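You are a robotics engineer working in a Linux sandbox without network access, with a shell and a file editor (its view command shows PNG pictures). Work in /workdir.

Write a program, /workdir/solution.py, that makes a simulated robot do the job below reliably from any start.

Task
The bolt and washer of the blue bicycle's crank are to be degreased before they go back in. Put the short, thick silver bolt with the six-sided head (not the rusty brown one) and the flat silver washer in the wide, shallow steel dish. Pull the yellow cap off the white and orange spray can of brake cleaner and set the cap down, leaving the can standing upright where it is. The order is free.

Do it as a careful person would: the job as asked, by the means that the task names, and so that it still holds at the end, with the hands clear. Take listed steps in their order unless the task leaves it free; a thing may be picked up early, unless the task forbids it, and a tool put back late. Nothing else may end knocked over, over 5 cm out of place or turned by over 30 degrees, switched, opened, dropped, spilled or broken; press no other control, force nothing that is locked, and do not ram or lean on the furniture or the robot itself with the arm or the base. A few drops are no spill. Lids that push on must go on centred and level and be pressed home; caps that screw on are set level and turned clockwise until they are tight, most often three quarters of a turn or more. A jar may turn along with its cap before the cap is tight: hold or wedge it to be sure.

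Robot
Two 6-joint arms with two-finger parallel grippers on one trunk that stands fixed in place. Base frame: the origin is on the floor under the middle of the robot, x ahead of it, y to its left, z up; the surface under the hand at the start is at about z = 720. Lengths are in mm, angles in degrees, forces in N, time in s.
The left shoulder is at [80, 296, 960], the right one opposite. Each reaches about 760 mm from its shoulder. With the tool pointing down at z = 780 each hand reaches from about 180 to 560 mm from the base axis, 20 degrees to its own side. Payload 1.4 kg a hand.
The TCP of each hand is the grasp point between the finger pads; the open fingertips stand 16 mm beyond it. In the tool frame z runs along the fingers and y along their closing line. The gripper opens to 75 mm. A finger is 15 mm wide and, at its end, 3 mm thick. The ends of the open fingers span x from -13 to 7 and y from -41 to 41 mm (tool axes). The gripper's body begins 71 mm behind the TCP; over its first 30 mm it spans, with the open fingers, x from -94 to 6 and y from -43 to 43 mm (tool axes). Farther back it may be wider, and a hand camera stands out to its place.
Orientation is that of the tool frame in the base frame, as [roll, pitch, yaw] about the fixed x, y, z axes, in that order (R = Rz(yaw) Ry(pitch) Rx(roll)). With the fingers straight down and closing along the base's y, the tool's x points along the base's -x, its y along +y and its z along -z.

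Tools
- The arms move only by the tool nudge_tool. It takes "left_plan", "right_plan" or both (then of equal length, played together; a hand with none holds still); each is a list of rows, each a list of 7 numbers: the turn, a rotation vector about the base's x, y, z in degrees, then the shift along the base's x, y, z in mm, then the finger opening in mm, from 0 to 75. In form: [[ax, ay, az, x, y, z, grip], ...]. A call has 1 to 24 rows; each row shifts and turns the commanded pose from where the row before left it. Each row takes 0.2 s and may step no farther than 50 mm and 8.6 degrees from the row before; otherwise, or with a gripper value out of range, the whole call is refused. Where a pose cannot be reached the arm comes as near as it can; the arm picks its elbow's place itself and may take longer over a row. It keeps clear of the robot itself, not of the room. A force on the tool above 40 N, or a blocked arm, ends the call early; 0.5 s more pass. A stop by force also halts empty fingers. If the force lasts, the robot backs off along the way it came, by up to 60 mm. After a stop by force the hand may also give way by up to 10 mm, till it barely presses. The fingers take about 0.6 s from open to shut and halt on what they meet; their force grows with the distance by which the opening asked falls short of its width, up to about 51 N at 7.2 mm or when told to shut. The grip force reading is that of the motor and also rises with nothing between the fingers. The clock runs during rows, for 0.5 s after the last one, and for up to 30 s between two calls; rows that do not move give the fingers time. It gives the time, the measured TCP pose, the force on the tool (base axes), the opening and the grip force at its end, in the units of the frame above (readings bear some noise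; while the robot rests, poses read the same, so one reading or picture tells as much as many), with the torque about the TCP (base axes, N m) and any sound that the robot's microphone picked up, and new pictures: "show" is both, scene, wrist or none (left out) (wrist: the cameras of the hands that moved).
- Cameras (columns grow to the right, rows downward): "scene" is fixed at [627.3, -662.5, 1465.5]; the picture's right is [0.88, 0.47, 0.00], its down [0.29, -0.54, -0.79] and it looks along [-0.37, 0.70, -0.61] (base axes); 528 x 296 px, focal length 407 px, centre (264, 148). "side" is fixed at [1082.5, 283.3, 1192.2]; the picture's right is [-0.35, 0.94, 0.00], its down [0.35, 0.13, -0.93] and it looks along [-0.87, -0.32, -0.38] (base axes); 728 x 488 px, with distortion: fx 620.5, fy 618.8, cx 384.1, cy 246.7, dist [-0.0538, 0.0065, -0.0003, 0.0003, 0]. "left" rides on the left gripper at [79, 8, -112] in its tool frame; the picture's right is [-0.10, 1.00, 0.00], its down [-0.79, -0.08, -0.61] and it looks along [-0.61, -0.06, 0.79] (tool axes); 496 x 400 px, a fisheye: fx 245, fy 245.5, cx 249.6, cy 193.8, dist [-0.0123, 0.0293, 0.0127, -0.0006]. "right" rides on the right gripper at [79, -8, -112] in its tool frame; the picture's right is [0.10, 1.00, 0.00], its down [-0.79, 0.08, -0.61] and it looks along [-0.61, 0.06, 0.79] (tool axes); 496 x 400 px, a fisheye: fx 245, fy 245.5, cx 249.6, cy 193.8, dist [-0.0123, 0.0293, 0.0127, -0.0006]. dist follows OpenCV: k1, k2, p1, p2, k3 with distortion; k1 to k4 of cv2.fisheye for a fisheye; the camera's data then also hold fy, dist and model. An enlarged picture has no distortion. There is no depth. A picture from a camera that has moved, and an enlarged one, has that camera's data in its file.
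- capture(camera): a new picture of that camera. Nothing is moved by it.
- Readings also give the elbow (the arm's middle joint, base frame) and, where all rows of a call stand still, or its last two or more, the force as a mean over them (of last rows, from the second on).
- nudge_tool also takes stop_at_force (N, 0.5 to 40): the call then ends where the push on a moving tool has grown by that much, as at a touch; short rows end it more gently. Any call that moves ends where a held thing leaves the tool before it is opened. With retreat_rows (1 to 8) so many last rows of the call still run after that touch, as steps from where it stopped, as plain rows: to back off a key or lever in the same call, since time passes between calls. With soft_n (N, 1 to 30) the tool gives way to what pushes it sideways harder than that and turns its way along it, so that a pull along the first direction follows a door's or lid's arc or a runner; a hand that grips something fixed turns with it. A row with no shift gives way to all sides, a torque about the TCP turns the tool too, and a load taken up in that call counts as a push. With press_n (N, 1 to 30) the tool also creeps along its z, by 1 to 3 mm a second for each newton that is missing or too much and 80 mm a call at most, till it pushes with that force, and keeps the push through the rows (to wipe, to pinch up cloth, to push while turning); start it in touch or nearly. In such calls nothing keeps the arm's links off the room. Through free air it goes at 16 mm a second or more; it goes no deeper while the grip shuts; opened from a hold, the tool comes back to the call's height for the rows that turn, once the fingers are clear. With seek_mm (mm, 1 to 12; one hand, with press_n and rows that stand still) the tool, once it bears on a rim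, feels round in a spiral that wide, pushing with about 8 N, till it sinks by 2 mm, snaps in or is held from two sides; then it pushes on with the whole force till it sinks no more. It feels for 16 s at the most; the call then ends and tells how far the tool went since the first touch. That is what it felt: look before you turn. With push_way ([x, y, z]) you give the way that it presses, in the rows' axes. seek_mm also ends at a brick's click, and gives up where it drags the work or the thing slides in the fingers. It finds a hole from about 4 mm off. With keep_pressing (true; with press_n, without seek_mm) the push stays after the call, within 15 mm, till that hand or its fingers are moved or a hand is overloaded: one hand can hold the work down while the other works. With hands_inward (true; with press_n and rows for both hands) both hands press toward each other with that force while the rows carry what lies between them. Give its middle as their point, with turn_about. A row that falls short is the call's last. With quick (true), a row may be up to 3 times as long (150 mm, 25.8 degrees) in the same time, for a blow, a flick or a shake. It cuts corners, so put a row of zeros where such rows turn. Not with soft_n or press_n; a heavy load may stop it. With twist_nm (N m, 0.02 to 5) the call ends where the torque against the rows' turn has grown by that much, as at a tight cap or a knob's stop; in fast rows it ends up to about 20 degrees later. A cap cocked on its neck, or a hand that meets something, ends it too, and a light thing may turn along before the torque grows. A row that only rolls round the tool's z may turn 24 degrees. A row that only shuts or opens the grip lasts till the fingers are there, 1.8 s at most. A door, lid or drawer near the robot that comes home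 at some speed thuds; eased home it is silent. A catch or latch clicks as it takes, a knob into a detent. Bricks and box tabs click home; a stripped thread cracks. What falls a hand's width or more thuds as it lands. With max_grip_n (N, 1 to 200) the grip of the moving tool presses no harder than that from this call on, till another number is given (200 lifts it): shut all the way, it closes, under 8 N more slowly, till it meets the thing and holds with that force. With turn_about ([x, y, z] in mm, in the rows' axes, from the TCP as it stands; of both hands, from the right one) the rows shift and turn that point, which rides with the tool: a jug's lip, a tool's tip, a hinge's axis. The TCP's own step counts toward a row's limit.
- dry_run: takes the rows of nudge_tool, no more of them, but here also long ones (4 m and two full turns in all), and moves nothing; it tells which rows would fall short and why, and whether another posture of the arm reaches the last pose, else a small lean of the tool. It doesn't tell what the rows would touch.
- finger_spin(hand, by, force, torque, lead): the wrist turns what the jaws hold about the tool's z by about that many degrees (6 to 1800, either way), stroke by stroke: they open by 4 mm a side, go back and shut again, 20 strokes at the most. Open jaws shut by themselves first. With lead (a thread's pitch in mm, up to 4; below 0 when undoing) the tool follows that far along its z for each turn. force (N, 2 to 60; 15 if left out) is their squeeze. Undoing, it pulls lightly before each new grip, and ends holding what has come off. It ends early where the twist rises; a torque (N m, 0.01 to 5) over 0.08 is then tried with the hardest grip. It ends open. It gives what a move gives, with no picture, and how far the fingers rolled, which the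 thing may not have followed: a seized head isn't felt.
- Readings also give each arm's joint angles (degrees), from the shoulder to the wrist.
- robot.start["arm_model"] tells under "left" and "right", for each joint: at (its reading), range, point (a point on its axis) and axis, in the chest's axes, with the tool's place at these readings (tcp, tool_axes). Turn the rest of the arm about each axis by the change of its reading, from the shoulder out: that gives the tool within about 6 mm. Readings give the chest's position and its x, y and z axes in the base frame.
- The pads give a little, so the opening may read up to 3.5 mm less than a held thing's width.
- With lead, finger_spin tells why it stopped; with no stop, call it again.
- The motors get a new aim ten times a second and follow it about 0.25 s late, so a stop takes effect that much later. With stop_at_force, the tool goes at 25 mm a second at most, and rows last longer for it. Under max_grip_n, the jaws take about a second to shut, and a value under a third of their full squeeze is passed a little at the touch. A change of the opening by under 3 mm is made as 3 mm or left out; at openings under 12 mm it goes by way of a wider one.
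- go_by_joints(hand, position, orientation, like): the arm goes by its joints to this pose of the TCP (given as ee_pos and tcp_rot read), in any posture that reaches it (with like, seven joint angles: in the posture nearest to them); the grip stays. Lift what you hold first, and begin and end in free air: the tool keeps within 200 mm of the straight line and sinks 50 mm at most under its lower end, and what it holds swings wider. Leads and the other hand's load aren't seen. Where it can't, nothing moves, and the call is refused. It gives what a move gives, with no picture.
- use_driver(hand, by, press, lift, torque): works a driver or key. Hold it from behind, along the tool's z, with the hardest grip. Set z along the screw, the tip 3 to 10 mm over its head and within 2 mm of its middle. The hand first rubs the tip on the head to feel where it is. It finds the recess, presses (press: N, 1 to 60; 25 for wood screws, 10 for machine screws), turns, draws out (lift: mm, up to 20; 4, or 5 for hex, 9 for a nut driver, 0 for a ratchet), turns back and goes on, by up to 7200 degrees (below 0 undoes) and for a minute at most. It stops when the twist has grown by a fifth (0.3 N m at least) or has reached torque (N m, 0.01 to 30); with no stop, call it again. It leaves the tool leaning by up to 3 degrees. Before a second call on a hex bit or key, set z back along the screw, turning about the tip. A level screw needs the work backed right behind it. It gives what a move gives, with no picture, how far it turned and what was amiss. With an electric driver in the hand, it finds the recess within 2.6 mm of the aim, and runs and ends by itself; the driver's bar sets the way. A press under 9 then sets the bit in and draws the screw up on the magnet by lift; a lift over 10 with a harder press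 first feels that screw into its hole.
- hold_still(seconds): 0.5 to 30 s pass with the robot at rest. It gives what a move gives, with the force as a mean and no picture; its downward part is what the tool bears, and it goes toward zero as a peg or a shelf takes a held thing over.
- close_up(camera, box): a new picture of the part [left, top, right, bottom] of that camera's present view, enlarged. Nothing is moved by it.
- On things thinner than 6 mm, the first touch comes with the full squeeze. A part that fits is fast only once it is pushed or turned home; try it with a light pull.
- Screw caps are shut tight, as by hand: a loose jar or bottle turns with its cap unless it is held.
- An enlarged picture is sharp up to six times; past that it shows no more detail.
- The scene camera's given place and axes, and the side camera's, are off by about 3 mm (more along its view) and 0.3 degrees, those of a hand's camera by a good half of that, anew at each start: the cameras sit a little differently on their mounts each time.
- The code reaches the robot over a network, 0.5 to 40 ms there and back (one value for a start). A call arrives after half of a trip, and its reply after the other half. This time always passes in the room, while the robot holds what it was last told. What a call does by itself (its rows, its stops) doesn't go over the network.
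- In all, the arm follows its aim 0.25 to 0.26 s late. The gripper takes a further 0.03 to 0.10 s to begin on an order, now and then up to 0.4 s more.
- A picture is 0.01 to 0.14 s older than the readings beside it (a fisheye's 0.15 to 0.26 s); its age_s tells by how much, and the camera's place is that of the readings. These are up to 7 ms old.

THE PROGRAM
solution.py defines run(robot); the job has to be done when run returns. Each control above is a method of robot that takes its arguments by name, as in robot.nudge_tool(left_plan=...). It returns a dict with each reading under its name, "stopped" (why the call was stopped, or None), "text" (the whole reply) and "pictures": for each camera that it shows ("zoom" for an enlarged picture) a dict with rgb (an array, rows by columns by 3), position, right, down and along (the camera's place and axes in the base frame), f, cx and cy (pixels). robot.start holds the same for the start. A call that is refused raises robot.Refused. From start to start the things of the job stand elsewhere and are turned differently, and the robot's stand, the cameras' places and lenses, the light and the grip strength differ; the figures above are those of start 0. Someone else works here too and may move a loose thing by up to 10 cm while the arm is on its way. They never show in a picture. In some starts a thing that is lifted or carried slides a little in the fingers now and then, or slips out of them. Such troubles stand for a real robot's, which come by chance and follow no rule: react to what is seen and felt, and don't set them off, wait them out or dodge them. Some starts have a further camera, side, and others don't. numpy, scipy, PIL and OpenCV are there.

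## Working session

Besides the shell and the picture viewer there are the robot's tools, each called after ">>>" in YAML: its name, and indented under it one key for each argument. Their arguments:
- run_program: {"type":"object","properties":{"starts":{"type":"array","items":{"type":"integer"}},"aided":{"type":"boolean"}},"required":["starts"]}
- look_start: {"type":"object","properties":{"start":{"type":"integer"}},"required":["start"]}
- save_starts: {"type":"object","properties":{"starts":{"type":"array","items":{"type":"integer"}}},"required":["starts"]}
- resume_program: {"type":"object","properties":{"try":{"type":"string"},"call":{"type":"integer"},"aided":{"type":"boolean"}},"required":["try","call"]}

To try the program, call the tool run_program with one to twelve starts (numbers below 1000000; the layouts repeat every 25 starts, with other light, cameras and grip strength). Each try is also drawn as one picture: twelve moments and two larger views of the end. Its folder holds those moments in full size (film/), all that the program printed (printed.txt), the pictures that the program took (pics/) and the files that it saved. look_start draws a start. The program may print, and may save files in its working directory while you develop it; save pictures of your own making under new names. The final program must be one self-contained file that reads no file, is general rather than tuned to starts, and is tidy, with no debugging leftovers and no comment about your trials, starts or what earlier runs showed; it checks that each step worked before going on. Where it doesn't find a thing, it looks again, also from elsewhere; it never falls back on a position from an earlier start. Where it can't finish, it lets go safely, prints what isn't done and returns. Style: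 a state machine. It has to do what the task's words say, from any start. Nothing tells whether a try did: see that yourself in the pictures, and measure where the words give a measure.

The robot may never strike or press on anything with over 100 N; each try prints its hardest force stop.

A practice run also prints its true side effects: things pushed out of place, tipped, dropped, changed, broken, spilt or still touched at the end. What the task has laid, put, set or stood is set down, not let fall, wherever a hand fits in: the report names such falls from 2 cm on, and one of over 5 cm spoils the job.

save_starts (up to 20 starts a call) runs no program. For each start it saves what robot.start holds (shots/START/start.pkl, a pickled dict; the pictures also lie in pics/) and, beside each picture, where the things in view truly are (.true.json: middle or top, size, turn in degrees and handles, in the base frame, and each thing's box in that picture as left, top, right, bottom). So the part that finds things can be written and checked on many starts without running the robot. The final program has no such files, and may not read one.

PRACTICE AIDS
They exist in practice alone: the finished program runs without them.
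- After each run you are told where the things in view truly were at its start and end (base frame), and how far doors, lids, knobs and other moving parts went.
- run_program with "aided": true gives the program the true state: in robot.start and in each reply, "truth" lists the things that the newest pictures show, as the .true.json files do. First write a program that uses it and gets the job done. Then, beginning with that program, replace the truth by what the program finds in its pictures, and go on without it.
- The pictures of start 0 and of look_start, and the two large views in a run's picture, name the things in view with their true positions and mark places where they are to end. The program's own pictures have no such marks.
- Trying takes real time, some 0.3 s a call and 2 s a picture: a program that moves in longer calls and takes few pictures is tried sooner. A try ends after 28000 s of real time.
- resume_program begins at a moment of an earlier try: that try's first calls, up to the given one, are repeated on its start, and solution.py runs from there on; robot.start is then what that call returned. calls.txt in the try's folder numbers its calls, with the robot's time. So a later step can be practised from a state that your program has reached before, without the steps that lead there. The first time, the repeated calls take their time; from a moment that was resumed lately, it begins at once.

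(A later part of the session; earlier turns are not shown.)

```bash
cd /workdir && wc -l parts/*.py && cat parts/10_geometry.py parts/20_pictures.py
```

```text
  111 parts/10_geometry.py
  217 parts/20_pictures.py
  305 parts/30_finding.py
  266 parts/40_arm.py
   78 parts/50_rig.py
  175 parts/55_room.py
  511 parts/60_job.py
 1663 total
"""Put the crank bolt and its washer in the steel dish and take the cap off the spray can.

The scene camera gives a top-down map of the speckled work top. Each picture of a hand camera is
laid on that map, which tells where the hand truly is, whatever its joints read. The things are
found by fitting their outlines to the pictures. A state machine (Job) then does the three parts.

Lengths are in mm, angles in degrees. A stance is (x, y, z, heading, tilt, lean): the place of the
TCP, with the fingers raised by tilt from straight down toward heading, and leaning to its side.
"""
import copy
import itertools
from dataclasses import dataclass, replace

import cv2
import numpy as np
from scipy import ndimage
from scipy.optimize import least_squares
from scipy.sparse.csgraph import dijkstra
from scipy.spatial.distance import cdist
from scipy.spatial.transform import Rotation

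TABLE = 720.0
WORK_AREA = (190, 780, -420, 460)

CAN_RADIUS, CAP_FOOT, CAP_HEIGHT = 33.0, 130.0, 46.0
DISH_RADIUS, DISH_FLOOR_RADIUS, DISH_HEIGHT, DISH_FLOOR = 74.0, 63.0, 42.0, 13.0
WASHER_RADIUS, WASHER_HOLE, WASHER_HEIGHT = 11.0, 4.2, 2.0
BOLT_HEIGHT = 24.0

OPEN = 75.0
SEEN_TIP = np.array([5.4, 2.4, 16.0])
UP = np.array([0.0, 0.0, 1.0])
FINGERS_DOWN = np.diag([-1.0, 1.0, -1.0])


class Trouble(Exception):
    """A step did not work out."""


# ---------------------------------------------------------------------------------- geometry

def pose(rotation, position):
    rotation = np.asarray(rotation, float)
    result = np.zeros(rotation.shape[:-2] + (4, 4))
    result[..., :3, :3], result[..., :3, 3], result[..., 3, 3] = rotation, position, 1.0
    return result


def turn(vector):
    return Rotation.from_rotvec(np.array(vector, float), degrees=True).as_matrix()


def turn_between(first, second):
    relative = second[..., :3, :3] @ np.swapaxes(first[..., :3, :3], -1, -2)
    return Rotation.from_matrix(relative).as_rotvec(degrees=True)


def moved(base, change):
    """The pose turned about its own place by change[:3] and shifted by change[3:]."""
    return pose(turn(change[:3]) @ base[:3, :3], base[:3, 3] + change[3:])


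def carry(frame, points):
    return points @ np.swapaxes(frame[..., :3, :3], -1, -2) + frame[..., None, :3, 3]


def stance_pose(stance):
    stance = np.asarray(stance, float)
    rotation = Rotation.from_euler("ZXY", stance[..., [3, 5, 4]] * (1, 1, -1), degrees=True)
    return pose(rotation.as_matrix() @ FINGERS_DOWN, stance[..., :3])


def pose_stance(frame):
    heading, lean, tilt = Rotation.from_matrix(frame[:3, :3] @ FINGERS_DOWN).as_euler("ZXY", degrees=True)
    return np.r_[frame[:3, 3], heading, -tilt, lean]


def shifted(stance, ahead=0.0, aside=0.0, up=0.0):
    """The stance moved along its heading, to the left of it and upward."""
    result = np.array(stance, float)
    heading = np.radians(result[..., 3])
    result[..., 0] += ahead * np.cos(heading) - aside * np.sin(heading)
    result[..., 1] += ahead * np.sin(heading) + aside * np.cos(heading)
    result[..., 2] += up
    return result


def level_way(stance):
    return np.array([np.cos(np.radians(stance[3])), np.sin(np.radians(stance[3])), 0.0])


def apart(first, second):
    return np.linalg.norm(first[..., :2] - second[..., :2], axis=-1)


def circle(radius, count):
    angles = np.linspace(0, 2 * np.pi, count, endpoint=False)
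    return radius * np.column_stack([np.cos(angles), np.sin(angles), 0 * angles])


def grid(area, step, z=TABLE):
    xs, ys = np.arange(area[0], area[1], step), np.arange(area[2], area[3], step)
    points = np.empty((len(xs), len(ys), 3), np.float32)
    points[..., 0], points[..., 1], points[..., 2] = xs[:, None], ys[None], z
    return points


def around(centre, reach):
    return centre[0] - reach, centre[0] + reach, centre[1] - reach, centre[1] + reach


# ---------------------------------------------------------------------------------- pictures

def blur(image, sigma):
    return cv2.GaussianBlur(image, (0, 0), sigma)


def log_grey(rgb):
    return np.log(cv2.cvtColor(rgb, cv2.COLOR_RGB2GRAY).astype(np.float32) + 12)


class View:
    """A picture with its camera's lens and pose; free marks the pixels that no finger hides."""

    def __init__(self, picture):
        self.rgb = np.ascontiguousarray(picture["rgb"][..., :3], np.uint8)
        self.size = np.array(self.rgb.shape[1::-1])
        self.focal = np.array([picture["f"], picture.get("fy", picture["f"])], float)
        self.centre = np.array([picture["cx"], picture["cy"]], float)
        self.fisheye = picture["dist"] if picture.get("model") == "fisheye" else None
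        axes = np.column_stack([picture["right"], picture["down"], picture["along"]])
        self.pose = pose(Rotation.from_matrix(axes).as_matrix(), picture["position"])
        self.located = False
        self.free = np.ones(self.rgb.shape[:2], np.uint8)
        if self.fisheye is not None:
            self.free = cv2.circle(0 * self.free, self.centre.astype(int).tolist(), 255, 1, -1)

    @property
    def place(self):
        return self.pose[:3, 3]

    def project(self, points):
        local = (points - self.place) @ self.pose[:3, :3]
        if self.fisheye is None:
            scale = 1 / np.maximum(local[..., 2], 1.0)
        else:
            radius = np.hypot(local[..., 0], local[..., 1]) + 1e-6
            angle = np.arctan2(radius, local[..., 2])
            scale = angle * np.polyval([*self.fisheye[3::-1], 1.0], angle ** 2) / radius
        return local[..., :2] * scale[..., None] * self.focal + self.centre

    def sees(self, pixels):
        inside = np.all((pixels > 1) & (pixels < self.size - 2), -1)
        index = np.clip(pixels, 0, self.size - 1).astype(int)
        return inside & (self.free[index[..., 1], index[..., 0]] > 0)

    def shows(self, point, radius):
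        """The share of a disc about the point that is in sight."""
        return self.sees(self.project(point + np.vstack([circle(radius, 8), circle(radius / 2, 4)]))).mean()

    def sample(self, image, points):
        """The image's values at a two-dimensional array of points, and which of them are seen."""
        pixels = self.project(points).astype(np.float32)
        return cv2.remap(image, pixels, None, cv2.INTER_LINEAR), self.sees(pixels)

    def recast(self, points, change):
        """Where the rays to these points would meet the top if the camera were moved by change."""
        rays, place = (points - self.place) @ turn(change[:3]).T, self.place + change[3:]
        return place + rays * (TABLE - place[2]) / rays[:, 2:]

    def pixel_size(self, points):
        return np.linalg.norm(points - self.place, axis=-1) / self.focal[0]

    def hide(self, parts, border):
        """Mark the convex bodies as hiding what lies behind them."""
        hidden = np.zeros_like(self.free)
        for points in parts:
            pixels = np.clip(self.project(points), -5000, 5000).astype(np.int32)
            cv2.fillConvexPoly(hidden, cv2.convexHull(pixels), 1)
        self.free[cv2.dilate(hidden, np.ones((2 * border + 1,) * 2, np.uint8)) > 0] = 0


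def tile_boxes(view, points, zoom):
    """Boxes of a view that, enlarged by zoom, cover these points."""
    pixels = view.project(points)
    pixels = pixels[view.sees(pixels)]
    size = (view.size if view.fisheye is None else np.full(2, view.size[0])) / zoom
    boxes = []
    while len(pixels):
        top = pixels[:, 1].min()
        band = pixels[:, 1] < top + 0.85 * size[1]
        left = pixels[band, 0].min()
        corner = np.clip([left, top] - 0.05 * size, 0, view.size - size)
        boxes.append(np.r_[corner, corner + size].astype(int).tolist())
        pixels = pixels[~(band & (pixels[:, 0] < left + 0.85 * size[0]))]
    return boxes


class TableMap:
    """The work top's speckle seen from above, at one pixel to the millimetre."""

    AREA = (150, 900, -600, 600)
    PASSES = ((2, 15, 30, 12, 5.0), (2, 12, 7, 10, 2.5), (1, 18, 5, 18, 1.0))

    def __init__(self, tiles):
        self.points = grid(self.AREA, 1)
        self.speckle = np.zeros(self.points.shape[:2], np.float32)
        self.known = np.zeros(self.speckle.shape, bool)
        for tile in tiles:
            speckle, seen = self.flatten(tile, 1)
            self.speckle[seen & ~self.known] = speckle[seen & ~self.known]
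            self.known |= seen
        self.layers = [(self.speckle.copy(), self.known.copy(), tiles[0].place)]
        self.first_layers = []
        self.level = np.zeros(self.speckle.shape, np.float32)
        self.unlike = np.ones(self.speckle.shape, np.float32)

    def flatten(self, view, step):
        points = self.points[::step, ::step]
        grey, seen = view.sample(log_grey(view.rgb), points)
        distance = np.linalg.norm(points - view.place, axis=-1)
        seen &= distance ** 2 / (view.place[2] - TABLE) / view.focal[0] < 5
        weight = seen.astype(np.float32)
        fine, coarse = (blur(grey * weight, size / step) / (blur(weight, size / step) + 1e-4)
                        for size in (1.5, 9.0))
        return np.tanh((fine - coarse) / 0.12) * weight, seen

    def renew(self):
        """Forget where the top was bare, since things may have moved."""
        self.first_layers = self.first_layers or self.layers[1:]
        del self.layers[1:]
        self.unlike[:] = 1

    def add(self, view):
        """Take in a located view. Where two views agree, they show the top itself."""
        speckle, seen = self.flatten(view, 1)
        fresh = seen & (self.level < 0.5) & (~self.known | (len(self.layers) > 1))
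        self.speckle[fresh] = speckle[fresh]
        self.known |= seen
        for other, other_seen, other_place in self.layers:
            energy = blur(speckle ** 2, 7) * blur(other ** 2, 7)
            agreement = blur(speckle * other, 7) / np.sqrt(energy + 1e-6) * (seen & other_seen)
            better = agreement > np.maximum(self.level, 0.5)
            self.speckle[better] = (speckle[better] + other[better]) / 2
            self.level = np.maximum(self.level, agreement)
            if np.linalg.norm(view.place - other_place) > 200:
                self.unlike = np.minimum(self.unlike, unlikeness(speckle, other, seen & other_seen, 1.0))
        self.layers.append((speckle, seen, view.place))

    def match(self, view, step, half, search, stride):
        """Pairs of points: where patches of the view seem to lie, and where the map has them."""
        speckle, seen = self.flatten(view, step)
        reference, known = self.speckle[::step, ::step], self.known[::step, ::step]
        usable = (cv2.blur(seen.astype(np.float32), (2 * half + 1,) * 2) > 0.8) & known
        wide, pairs = half + search, []
        for i, j in itertools.product(*(range(wide, n - wide, stride) for n in speckle.shape)):
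            if not usable[i, j]:
                continue
            fit = cv2.matchTemplate(reference[i - wide:i + wide + 1, j - wide:j + wide + 1],
                                    speckle[i - half:i + half + 1, j - half:j + half + 1],
                                    cv2.TM_CCOEFF_NORMED)
            _, best, _, (b, a) = cv2.minMaxLoc(fit)
            if best > 0.4 and 0 < a < 2 * search and 0 < b < 2 * search:
                offset = [a + peak_offset(*fit[a - 1:a + 2, b]), b + peak_offset(*fit[a, b - 1:b + 2])]
                seeming = self.points[i * step, j * step]
                pairs.append([seeming, seeming + step * np.r_[np.array(offset) - search, 0]])
        return np.array(pairs, float).reshape(-1, 2, 3)

    def locate(self, view, roughly_known):
        """Correct the view's pose so that its picture lies on the map; tell whether that worked."""
        trial = copy.copy(view)
        for step, half, search, stride, tolerance in self.PASSES[roughly_known:]:
            pairs = self.match(trial, step, half, search, stride)
            if len(pairs) < 12:
                return False
            _, good = cv2.findHomography(pairs[:, 0, :2], pairs[:, 1, :2], cv2.RANSAC, tolerance)
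            if good is None or good.sum() < 12:
                return False
            pairs = pairs[good.ravel() > 0]

            def misfit(change):
                hits = trial.recast(pairs[:, 0], change)
                return np.r_[(hits - pairs[:, 1])[:, :2].ravel(), 0.02 * change]

            fit = least_squares(misfit, np.zeros(6), loss="soft_l1", f_scale=tolerance / 3)
            trial.pose = moved(trial.pose, fit.x)
        doubt = np.sqrt(np.diag(np.linalg.inv(fit.jac.T @ fit.jac)))
        if len(pairs) < 20 or doubt[:3].max() > 1.0:
            return False
        view.pose = trial.pose
        return True

    def scene_error(self, scene, views):
        """The turn of the scene camera that makes its map agree best with located views."""
        matches = [self.match(view, *self.PASSES[-1][:4]) for view in views]
        matches = [pairs[np.linalg.norm(pairs[:, 0] - pairs[:, 1], axis=1) < 1.5] for pairs in matches]

        def misfit(changes):
            back = np.r_[-changes[:3], 0, 0, 0]
            gaps = [scene.recast(view.recast(pairs[:, 0], change), back) - pairs[:, 1]
                    for view, pairs, change in zip(views, matches, changes[3:].reshape(-1, 6))]
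            return np.r_[np.vstack(gaps)[:, :2].ravel(), changes[:3]]

        fit = least_squares(misfit, np.zeros(3 + 6 * len(views)), loss="soft_l1", f_scale=0.5)
        return np.r_[fit.x[:3], 0, 0, 0]

    def changes(self):
        """How much the top differs from what the first views from the same places showed."""
        scores = [unlikeness(speckle, first, seen & first_seen, 0.0)
                  for (speckle, seen, place), (first, first_seen, first_place)
                  in itertools.product(self.layers, self.first_layers) if np.linalg.norm(place - first_place) < 30]
        return np.sort(scores + [0 * self.unlike], 0)[-3:].mean(0)

    def roughness(self, places, radius):
        """How unlike the views are within radius of the places: near zero where the top is bare."""
        worst = cv2.dilate(self.unlike, cv2.getStructuringElement(cv2.MORPH_ELLIPSE, (2 * radius + 1,) * 2))
        index = np.moveaxis(places[..., :2] - [self.AREA[0], self.AREA[2]], -1, 0)
        return ndimage.map_coordinates(worst, index, order=0, cval=1.0)


def unlikeness(first, second, seen, unseen):
    return np.sqrt(blur(np.where(seen, blur(first - second, 1.5) ** 2, unseen), 4))


def peak_offset(before, peak, after):
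    return 0.5 * (before - after) / (before - 2 * peak + after - 1e-9)
```

```bash
cd /workdir && cat parts/30_finding.py parts/55_room.py
```

```text
# ---------------------------------------------------------------------------------- finding things

@dataclass(frozen=True)
class Shape:
    """A thing made of coaxial cylinders (from, to, radius) about its middle.

    rings are further circles (along the axis, radius) that show as edges. lies lists the ways
    in which it can rest, as (height of the middle, rise of the axis). marks are level circles
    (height, radius) to look for all over the top. grain is the mm per pixel at which it is fitted.
    A hollow thing shows its lower rings only through its mouth, which has that radius.
    A head (from, to, radius) is a six-sided prism.
    """
    name: str
    solids: tuple
    rings: tuple
    lies: tuple
    marks: tuple
    grain: float
    least_fit: float
    mouth: float = 0.0
    head: tuple = ()

    @property
    def circles(self):
        return [(z, radius) for low, high, radius in self.solids for z in (low, high)] + list(self.rings)

    @property
    def rounded(self):
        """The shape with a round head, which fits roughly however the head is turned."""
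        if not self.head:
            return self
        return replace(self, solids=self.solids + ((*self.head[:2], 0.94 * self.head[2]),), head=())

    @property
    def size(self):
        return max(np.hypot(z, radius) for z, radius in self.circles)

    def raised(self, floor):
        return replace(self, lies=tuple((height + floor, rise) for height, rise in self.lies),
                       marks=tuple((height + floor, radius) for height, radius in self.marks))

    def points(self, found):
        """Points on the thing's circles, where it was found."""
        rotation = Rotation.align_vectors([found.axis], [UP])[0].as_matrix()
        return np.vstack([circle(radius, 10) + (0, 0, z) for z, radius in self.rounded.circles]) @ rotation.T + found.place

    def attitudes(self, near=None):
        """The heights and rotations in which the thing can rest: all, or in fine steps near an axis."""
        headings, rolls = (range(0, 360, 15), [0]) if near is None else (range(0, 360, 6), range(0, 60, 12))
        for height, rise in self.lies:
            for heading, roll in itertools.product([0] if abs(rise) == 90 else headings, rolls):
                rotation = Rotation.from_euler("ZYZ", [heading, 90 - rise, roll], degrees=True).as_matrix()
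                if near is None or rotation[:, 2] @ near > 0.965:
                    yield height, rotation

    def edges(self, eye):
        """Short lines along the edges that are seen from eye, all in the thing's own frame."""
        lines, spacing = [], 2 * self.grain
        bearing, distance = np.arctan2(eye[1], eye[0]), np.hypot(*eye[:2])
        for z, radius in self.circles:
            ring = circle(radius, int(2 * np.pi * radius / spacing)) + (0, 0, z)
            lines.append(np.stack([ring, np.roll(ring, 1, 0)], 1))
        for (low, high, radius), side in itertools.product(self.solids, (-1, 1)):
            if distance > radius:
                angle = bearing + side * np.arccos(radius / distance)
                flank = radius * np.array([np.cos(angle), np.sin(angle), 0])
                lines.append(dashes(flank + low * UP, flank + high * UP, spacing))
        if self.head:
            lower, upper = (circle(self.head[2], 6) + z * UP for z in self.head[:2])
            ends = (lower, upper), (lower, np.roll(lower, 1, 0)), (upper, np.roll(upper, 1, 0))
            lines += [dashes(start, end, spacing) for starts, stops in ends for start, end in zip(starts, stops)]
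        lines = np.vstack(lines)
        middles = lines.mean(1)
        ways = unit(eye - middles)
        sight = middles + np.linspace(0.05, 1.4, 30)[:, None, None] ** 2 * self.size * ways
        radial, hidden = np.hypot(sight[..., 0], sight[..., 1]), np.zeros(len(lines), bool)
        bodies = [(low, high, radius - radial) for low, high, radius in self.solids]
        if self.head:
            faces = circle(1, 12)[1::2]
            bodies.append((*self.head[:2], faces[0, 0] * self.head[2] - (sight @ faces.T).max(-1)))
        for low, high, depth in bodies:
            hidden |= ((sight[..., 2] > low) & (sight[..., 2] < high) & (depth > 0.2)).any(0)
        if self.mouth:
            passing = middles - ways * middles[:, 2:] / ways[:, 2:]
            hidden |= np.linalg.norm(passing, axis=1) > self.mouth + 0.5
        return lines[~hidden]


WASHER = Shape("washer", (), ((0.8, WASHER_RADIUS), (0.8, WASHER_HOLE)), ((1.0, 90),),
               ((2.0, WASHER_RADIUS), (2.0, WASHER_HOLE)), 0.4, 0.66)
BOLT = Shape("bolt", ((-15.5, -1.0, 4.0), (-1.0, 1.0, 9.5)), (),
             ((15.5, 90), (8.5, -90), (9.1, 22), (9.5, 11), (9.5, 0), (9.5, -9), (9.3, -18)),
             ((24.0, 7.5), (15.5, 9.5)), 0.45, 0.55, head=(1.0, 8.5, 8.1))
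DISH = Shape("dish", (), ((0.0, DISH_RADIUS), (DISH_FLOOR - DISH_HEIGHT, DISH_FLOOR_RADIUS)),
             ((DISH_HEIGHT, 90),), ((DISH_HEIGHT, DISH_RADIUS),), 1.0, 0.3, DISH_RADIUS)
CAN = Shape("can", ((-85.0, 42.0, 32.0), (42.0, 86.5, 32.0)), (), ((88.0, 90),), (), 0.9, 0.4)
BARE_CAN = replace(CAN, solids=CAN.solids[:1], marks=((CAP_FOOT, 32.0),))
CAP = Shape("cap", ((-23.0, 22.0, 32.5),), (), ((23.0, 90), (33.0, 0)), (), 0.9, 0.4)
LOOSE = {shape.name: shape for shape in (WASHER, BOLT, CAP)}


@dataclass
class Found:
    place: np.ndarray
    axis: np.ndarray
    fit: float


def unit(vectors):
    return vectors / np.linalg.norm(vectors, axis=-1, keepdims=True)


def dashes(start, end, spacing):
    points = np.linspace(start, end, int(np.linalg.norm(end - start) / spacing) + 2)
    return np.stack([points[:-1], points[1:]], 1)


def edge_field(rgb, seen, floor):
    """Each pixel's edge as a doubled direction, of length one where the edge is distinct."""
    image = blur(np.log(rgb.astype(np.float32) + 12), 1.0)
    down, right = (cv2.Sobel(image, cv2.CV_32F, *order, scale=1 / 8) for order in ((0, 1), (1, 0)))
    field = np.dstack([(down ** 2 - right ** 2).mean(2), 2 * (down * right).mean(2)])
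    strength = (down ** 2 + right ** 2).mean(2)
    usable = cv2.erode(seen.astype(np.uint8), np.ones((5, 5), np.uint8))
    return field * (usable / (strength + floor ** 2))[..., None]


def stencil(lines, half):
    """What edge_field shows of these lines, which are in pixels from the stencil's middle."""
    way = (lines[:, 1] - lines[:, 0]) @ [1, 1j]
    doubled = -way ** 2 / (abs(way) + 1e-9) / abs(way).sum()
    result, places = np.zeros((2 * half + 1,) * 2, complex), lines.mean(1) + half
    for corner in itertools.product((0, 1), repeat=2):
        index = np.floor(places).astype(int) + corner
        np.add.at(result, tuple(np.clip(index, 0, 2 * half).T), doubled * (1 - abs(index - places)).prod(1))
    return np.dstack([result.real, result.imag]).astype(np.float32)


def outline_fits(view, shape, attitudes, near, places):
    """How well the shape's outline fits the view, for each attitude and each of the places."""
    middle = np.r_[near[:2], TABLE + shape.lies[0][0]]
    sight = middle - view.place
    first = unit(np.cross(sight, [0.1, 1.0, 0.0]))
    across = np.array([first, np.cross(unit(sight), first)])

    def flat(points):
        rays = points - view.place
        return rays @ across.T * (sight @ sight / (rays @ sight))[..., None] / shape.grain

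    shifts = flat(places + (0, 0, shape.lies[0][0]))
    half = int(1.25 * shape.size / shape.grain) + int(8 / shape.grain)
    reach = int(abs(shifts).max()) + 2
    steps = np.arange(-half - reach, half + reach + 1) * shape.grain
    points = middle + steps[:, None, None] * across[0] + steps[None, :, None] * across[1]
    excess = shape.grain / view.pixel_size(middle)
    field = edge_field(*view.sample(blur(view.rgb, 0.5 * excess) if excess > 1.3 else view.rgb, points), 0.02)
    index = (shifts[..., ::-1] + reach).astype(np.float32)
    fits = []
    for height, rotation in attitudes:
        centre = np.r_[near[:2], TABLE + height]
        lines = flat(shape.edges((view.place - centre) @ rotation) @ rotation.T + centre)
        fit = cv2.matchTemplate(field, stencil(lines, half), cv2.TM_CCORR)
        fits.append(cv2.remap(fit, index, None, cv2.INTER_LINEAR))
    return np.array(fits)


def matches(views, shape, attitudes, near, reach, votes):
    """The three best fits within reach of a place, each as the mean of the votes best views."""
    attitudes, places = list(attitudes), grid(around(near, reach), shape.grain)
    fits = np.sort([outline_fits(view, shape, attitudes, near, places) for view in views], 0)[-votes:].mean(0)
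    for _ in range(3):
        way, i, j = np.unravel_index(fits.argmax(), fits.shape)
        height, rotation = attitudes[way]
        yield Found(places[i, j] + height * UP, rotation[:, 2], float(fits.max()))
        alike = np.array([other[:, 2] @ rotation[:, 2] > 0.9 for _, other in attitudes])
        fits[alike[:, None, None] & (apart(places, places[i, j]) < shape.size / 2)] = -1


def best_views(views, point, radius):
    """The views that show a point, the best first and no two from one place."""
    chosen, views = {}, [view for view in views if view.shows(point, radius) > 0.4]
    for view in sorted(views, key=lambda view: view.pixel_size(point) / view.shows(point, radius) ** 3):
        chosen.setdefault(tuple(view.place.round()), view)
    return list(chosen.values())


def fit_shape(views, shape, near, reach, votes):
    """The shape's best fit within reach of a place."""
    middle = np.r_[near[:2], TABLE + shape.lies[0][0]]
    views = best_views(views, middle, shape.size + reach / 2)[:2 * votes]
    if not views:
        return Found(middle, UP, 0.0)
    rough = matches(views, shape.rounded, shape.attitudes(), near, reach, votes)
    if not shape.head:
        return next(rough)
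    fine = [next(matches(views, shape, shape.attitudes(found.axis), found.place, 4, votes)) for found in rough]
    return max(fine, key=lambda found: found.fit)


def follow(views, shape, place, reach, rise=0):
    """The best place near the given one for a large upright thing, and the share of it that is in sight.

    The fit counts only what is in sight, and holds from close by as well.
    """
    steps = np.arange(-reach, reach + 0.1, reach / 12)
    offsets = np.array(list(itertools.product(steps, steps, np.arange(-rise, rise + 1, 2))))
    fits, shares = np.zeros((2, len(offsets)))
    for view in views:
        lines = shape.edges(view.place - place)[::2] + place
        pixels = view.project(lines + offsets[:, None, None])
        middles, way = pixels.mean(2).astype(np.float32), (pixels[:, :, 1] - pixels[:, :, 0]) @ [1j, 1]
        field = cv2.remap(edge_field(view.rgb, view.free, 0.025), middles, None, cv2.INTER_LINEAR) @ [1, -1j]
        fits -= (field * (way / (abs(way) + 1e-9)) ** 2).real.mean(1)
        shares += view.sees(middles).mean(1)
    fits /= np.maximum(shares, 0.5)
    best = fits.argmax()
    return Found(place + offsets[best], UP, float(fits[best])), shares[best]


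def peaks(score, places, count, apart):
    score, found = score.copy(), []
    for _ in range(count):
        found.append(places[np.unravel_index(score.argmax(), score.shape)])
        score[np.linalg.norm(places - found[-1], axis=-1) < apart] = -np.inf
    return found


def mark_scores(views, shape, area, votes):
    """All over the area, how well the shape's level circles show in the views."""
    step = 2 * shape.grain
    coarse, scores = grid(area, step)[::10, ::10], []
    for view in views:
        score = np.zeros(grid(area, step).shape[:2], np.float32)
        rows, columns = np.nonzero(view.sees(view.project(coarse)))
        if len(rows):
            part = np.s_[max(rows.min() - 2, 0) * 10:(rows.max() + 3) * 10,
                         max(columns.min() - 2, 0) * 10:(columns.max() + 3) * 10]
            for height, radius in shape.marks:
                field = edge_field(*view.sample(view.rgb, grid(area, step, TABLE + height)[part]), 0.02)
                ring, half = circle(radius / step, 200)[:, :2], int(radius / step) + 2
                field = np.pad(field, ((half, half), (half, half), (0, 0)))
                kernel = stencil(np.stack([ring, np.roll(ring, 1, 0)], 1), half)
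                score[part] += cv2.matchTemplate(field, kernel, cv2.TM_CCORR) / len(shape.marks)
        scores.append(ndimage.maximum_filter(score, 3))
    return np.sort(scores, 0)[-votes:].mean(0), grid(area, step)


def yellow(rgb):
    red, green, blue = np.moveaxis(rgb.astype(np.float32) + 1, -1, 0)
    return ((blue < 0.55 * green) & (green > 0.58 * red) & (green < 1.1 * red) & (red > 50)).astype(np.float32)


def cap_scores(views, area, foot, votes):
    """All over the area, how much of a cap with its foot at this height would be yellow."""
    places, scores = grid(area, 4), []
    samples = np.vstack([circle(26, 8) + (0, 0, foot + z) for z in (6, 22, 38)])
    for view in views:
        mask = yellow(view.rgb)
        values, seen = np.moveaxis([view.sample(mask, places + sample) for sample in samples], 1, 0)
        scores.append((values * seen).mean(0))
    return np.sort(scores, 0)[-votes:].mean(0), places


def shows_cap(views, place, reach):
    """Whether the views show the cap on top of a can within reach of the place."""
    return bool(cap_scores(views, around(place, reach), CAP_FOOT, min(len(views), 3))[0].max() > 0.5)


def likely_places(views, shape, area, votes, allowed=None):
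    """The few places in the area that look most like the shape."""
    if shape.marks:
        scores, places = mark_scores(views, shape, area, votes)
    else:
        scores, places = cap_scores(views, area, CAP_FOOT if shape is CAN else 0.0, votes + 1)
    if allowed:
        scores[~allowed(places)] = 0
    return peaks(scores, places, 5, shape.size)


def best_fit(views, shape_at, places, reach, votes):
    """The best fit within reach of one of the places; shape_at tells which shape to expect at a place."""
    best = max((fit_shape(views, shape_at(place), place, reach, votes) for place in places), key=lambda found: found.fit)
    return fit_shape(views, shape_at(best.place), best.place, reach / 2, votes)


def mount_error(views, mount, opening):
    """How far the hand's camera sits from its given place, by where it sees the fingertips.

    The views have their poses in the tool frame and show different backgrounds.
    """
    half, tips = opening / 2 + SEEN_TIP[1], []
    for side in (-1, 1):
        points = grid((-4, 16, side * half - 9, side * half + 9), 0.1, SEEN_TIP[2])
        grey = blur(np.max([view.sample(log_grey(view.rgb), points)[0] for view in views], 0), 1.5)
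        labels = ndimage.label(grey < (np.percentile(grey[:15], 10) + np.percentile(grey, 60)) / 2)[0]
        finger = labels == np.bincount(labels[0], labels[0] > 0).argmax()
        last = np.nonzero(finger.sum(1) >= 12)[0].max(initial=0)
        if last < 20 or not 25 < finger[last - 10].sum() < 52:
            return np.zeros(3)
        tips.append((points[last, 0, 0], points[last - 10][finger[last - 10], 1].mean(), SEEN_TIP[2]))
    scale = (tips[1][1] - tips[0][1]) / (2 * half)
    error = SEEN_TIP * (1, 0, 1) - (np.mean(tips, 0) - mount[:3, 3]) / scale - mount[:3, 3]
    return error if np.linalg.norm(error) < 8 else np.zeros(3)


# ---------------------------------------------------------------------------------- planning

CHEST = np.array([[-150.0, -410.0, 850.0], [115.0, 410.0, 922.0]])
STANCE_SCALE = np.array([1.0, 1.0, 1.0, 2.0, 2.5, 2.5])
BODY = 9 + len(HAND_BALLS)


def ball_gaps(first, second):
    """For each set of balls in first, its least gap to the balls of second."""
    gaps = cdist(first[..., :3].reshape(-1, 3), second[:, :3]) - second[:, 3]
    return (gaps.min(1).reshape(first.shape[:2]) - first[..., 3]).min(1)


def coarse(balls):
    """Fewer and larger balls that hold an arm and its hand."""
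    small = balls[:, 3] == 0
    _, index = np.unique(np.round(balls[small, :3] / 25), axis=0, return_index=True)
    return np.vstack([balls[~small], balls[small][index] + (0, 0, 0, 8)])


def between(first, second, step=12.0):
    count = int(np.linalg.norm((second - first) * STANCE_SCALE) / step) + 1
    return np.linspace(first, second, count + 1)[1:]


def cheapest_path(nodes, prices, passable):
    """A way from the first stance to the second through the others, or None."""
    lengths = cdist(nodes * STANCE_SCALE, nodes * STANCE_SCALE)
    near = lengths <= np.sort(lengths, 1)[:, min(14, len(nodes) - 1), None]
    costs, checked = np.where(near | near.T, (lengths + 1) * (prices[:, None] + prices), np.inf), set()
    for _ in range(300):
        totals, before = dijkstra(costs, indices=0, return_predecessors=True)
        if np.isinf(totals[1]):
            break
        path = [1]
        while path[0]:
            path.insert(0, before[path[0]])
        legs = set(itertools.pairwise(path)) - checked
        blocked = [leg for leg in legs if not passable(*nodes[list(leg)])]
        checked |= legs.difference(blocked)
        for leg in blocked:
            costs[leg] = costs[leg[::-1]] = np.inf
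        if not blocked:
            return straightened(list(nodes[path]), passable)
    return None


def straightened(path, passable):
    for last in range(len(path) - 1, 1, -1):
        if passable(path[0], path[last]):
            return path[:1] + straightened(path[last:], passable)
    return path[:1] + straightened(path[1:], passable) if len(path) > 1 else path


class Room:
    """What stands on the top, how clear of it a stance is, and ways through it."""

    RADII = {"can": CAN_RADIUS, "cap": 40.0, "dish": DISH_RADIUS, "bolt": 14.0, "washer": 14.0}
    HEIGHTS = {"can": CAP_FOOT + CAP_HEIGHT, "cap": 2 * CAN_RADIUS, "bolt": BOLT_HEIGHT}

    def __init__(self, rig):
        self.rig, self.things, self.capped = rig, {}, True
        self.random = np.random.default_rng(0)

    def floor(self, place):
        """How far above the top a thing rests at this place."""
        in_dish = "dish" in self.things and apart(place, self.things["dish"].place) < DISH_FLOOR_RADIUS
        return DISH_FLOOR if in_dish else 0.0

    def shape_of(self, name, place):
        if name == "can":
            return CAN if self.capped else BARE_CAN
        return DISH if name == "dish" else LOOSE[name].raised(self.floor(place))

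    def shift(self, name, found):
        """Note a thing's new place; the dish takes along what lies in it."""
        for other, thing in self.things.items():
            if name == "dish" and other in LOOSE and self.floor(thing.place):
                self.things[other] = replace(thing, place=thing.place + found.place - self.things[name].place)
        self.things[name] = found

    def unclaimed(self, places, margin=0.0, but=None):
        """Which of the places lie by that margin away from the known things."""
        free = np.ones(places.shape[:-1], bool)
        for name, thing in self.things.items():
            if name != but:
                free &= apart(places, thing.place) > self.RADII[name] + margin
        return free

    def unobstructed(self, view, name):
        """The view without the parts in which the arms or the can may hide the named thing."""
        view, bodies = copy.copy(view), []
        view.free = view.free.copy()
        if view.fisheye is None:
            corners = np.vstack([np.eye(3), -np.eye(3)])
            for arm in self.rig.arms:
                balls = arm.solve(arm.pose[None])[2][0]
                bodies += [np.vstack([ball[:3] + ball[3] * corners for ball in pair]) for pair in itertools.pairwise(balls)]
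                bodies += [carry(arm.pose, part) for part in hand_parts(arm.width)]
        if name != "can" and "can" in self.things:
            can = self.things["can"]
            if view.shows(can.place, 50) > 0.4 and apart(can.place, view.place) < apart(self.things[name].place, view.place):
                bodies.append(CAN.points(can))
        view.hide(bodies, 2)
        return view

    def clearance(self, arm, stances, opening, working_on=None, alone=False):
        """The least gap (mm) between the arm and anything else, and the joints' leeway (degrees).

        While a hand works on something, its fingers and its load may touch that and the top.
        """
        balls, leeway = arm.balls(stance_pose(np.atleast_2d(stances)), opening)
        x, y, z, radius = np.moveaxis(balls, -1, 0)
        strict = np.arange(x.shape[1]) < (BODY if working_on else np.inf)
        unknown = np.maximum(abs(y) - 430, x - 740) + radius > 0
        gaps = np.where(strict, z - radius - TABLE - np.where(unknown, 80, 8), np.inf)
        for name, thing in self.things.items():
            out = np.hypot(x - thing.place[0], y - thing.place[1])
            if name == "dish":
                height = np.minimum(z - TABLE, DISH_HEIGHT)
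                wall = np.interp(height, [DISH_FLOOR, DISH_HEIGHT], [DISH_FLOOR_RADIUS, DISH_RADIUS])
                gaps = np.minimum(gaps, np.hypot(out - wall, z - TABLE - height) - radius - 2)
            elif name in self.HEIGHTS:
                beside, above = out - self.RADII[name], z - TABLE - self.HEIGHTS[name] - self.floor(thing.place)
                gap = np.where(np.minimum(beside, above) > 0, np.hypot(beside, above), np.maximum(beside, above))
                gaps = np.minimum(gaps, np.where(strict | (name != working_on), gap - radius, np.inf))
        outside = np.maximum(CHEST[0] - balls[..., :3], balls[..., :3] - CHEST[1]).max(-1) - radius
        gaps = np.minimum(gaps, outside).min(1)
        if not alone:
            other = self.rig.other(arm)
            gaps = np.minimum(gaps, ball_gaps(balls, coarse(other.balls(other.pose[None], other.width)[0][0])) - 10)
        return gaps, leeway

    def merit(self, arm, stances, opening, working_on, approach):
        """How good the stances are to work in, with these (ahead, up) steps free; below 0 is unusable."""
        merit = np.full(len(stances), -np.inf)
        usable = arm.solve(stance_pose(stances))[1] > 4
        if usable.any():
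            gaps, leeway = np.min([self.clearance(arm, shifted(stances[usable], ahead=ahead, up=up), opening,
                                                  working_on, alone=True)
                                   for ahead, up in [(0, 0), *approach]], 0)
            value = 100 + 2 * np.minimum(gaps, 22) + 1.5 * np.minimum(leeway, 14)
            wrist = abs(arm.solve(stance_pose(stances[usable]))[0][:, 4:] - (90, 0))
            merit[usable] = np.where((gaps > 5) & (leeway > 4), value - 0.08 * wrist.sum(1), -np.inf)
        return merit

    def route(self, arm, goal):
        """Stances that lead the arm to the goal clear of everything; a load is kept low."""
        ends, opening = np.array([arm.stance, goal], float), arm.width
        end_gaps, end_leeway = self.clearance(arm, ends, opening)

        def passable(stances, margin):
            gaps, leeway = self.clearance(arm, stances, opening)
            away = cdist(stances * STANCE_SCALE, ends * STANCE_SCALE)
            return ((gaps > np.minimum(margin, (end_gaps - 2 + 0.15 * away).min(1)))
                    & (leeway > np.minimum(4, (end_leeway - 1 + 0.02 * away).min(1))))

        for margin, count in ((18, 0), (18, 500), (12, 900), (7, 1500)):
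            nodes = self.waypoints(ends, count)
            nodes = np.vstack([ends, nodes[passable(nodes, margin)]]) if count else ends
            heights = np.maximum(nodes[:, 2] - ends[:, 2].max(), 0) * bool(len(arm.load))
            path = cheapest_path(nodes, 1 + heights / 20, lambda *leg: passable(between(*leg), margin).all())
            if path:
                trace("route", arm.name, margin, count, np.round(path).tolist())  #DBG
                return np.vstack([between(*leg, 24.0) for leg in itertools.pairwise(path)])
        raise Trouble(f"the {arm.name} hand has no clear way")

    def waypoints(self, ends, count):
        shares = self.random.random((count, 1))
        nodes = ends[0] + shares * (ends[1] - ends[0]) + self.random.normal(size=(count, 6)) * (110, 70, 0, 20, 10, 0)
        nodes[:, 2] += self.random.choice([0, 0, 30, 70, 130, 190], count)
        lifted = [shifted(end, ahead=-back, up=up) for end in ends for back in (0, 60) for up in (25, 60, 120, 180)]
        return np.vstack([nodes, *lifted])
```

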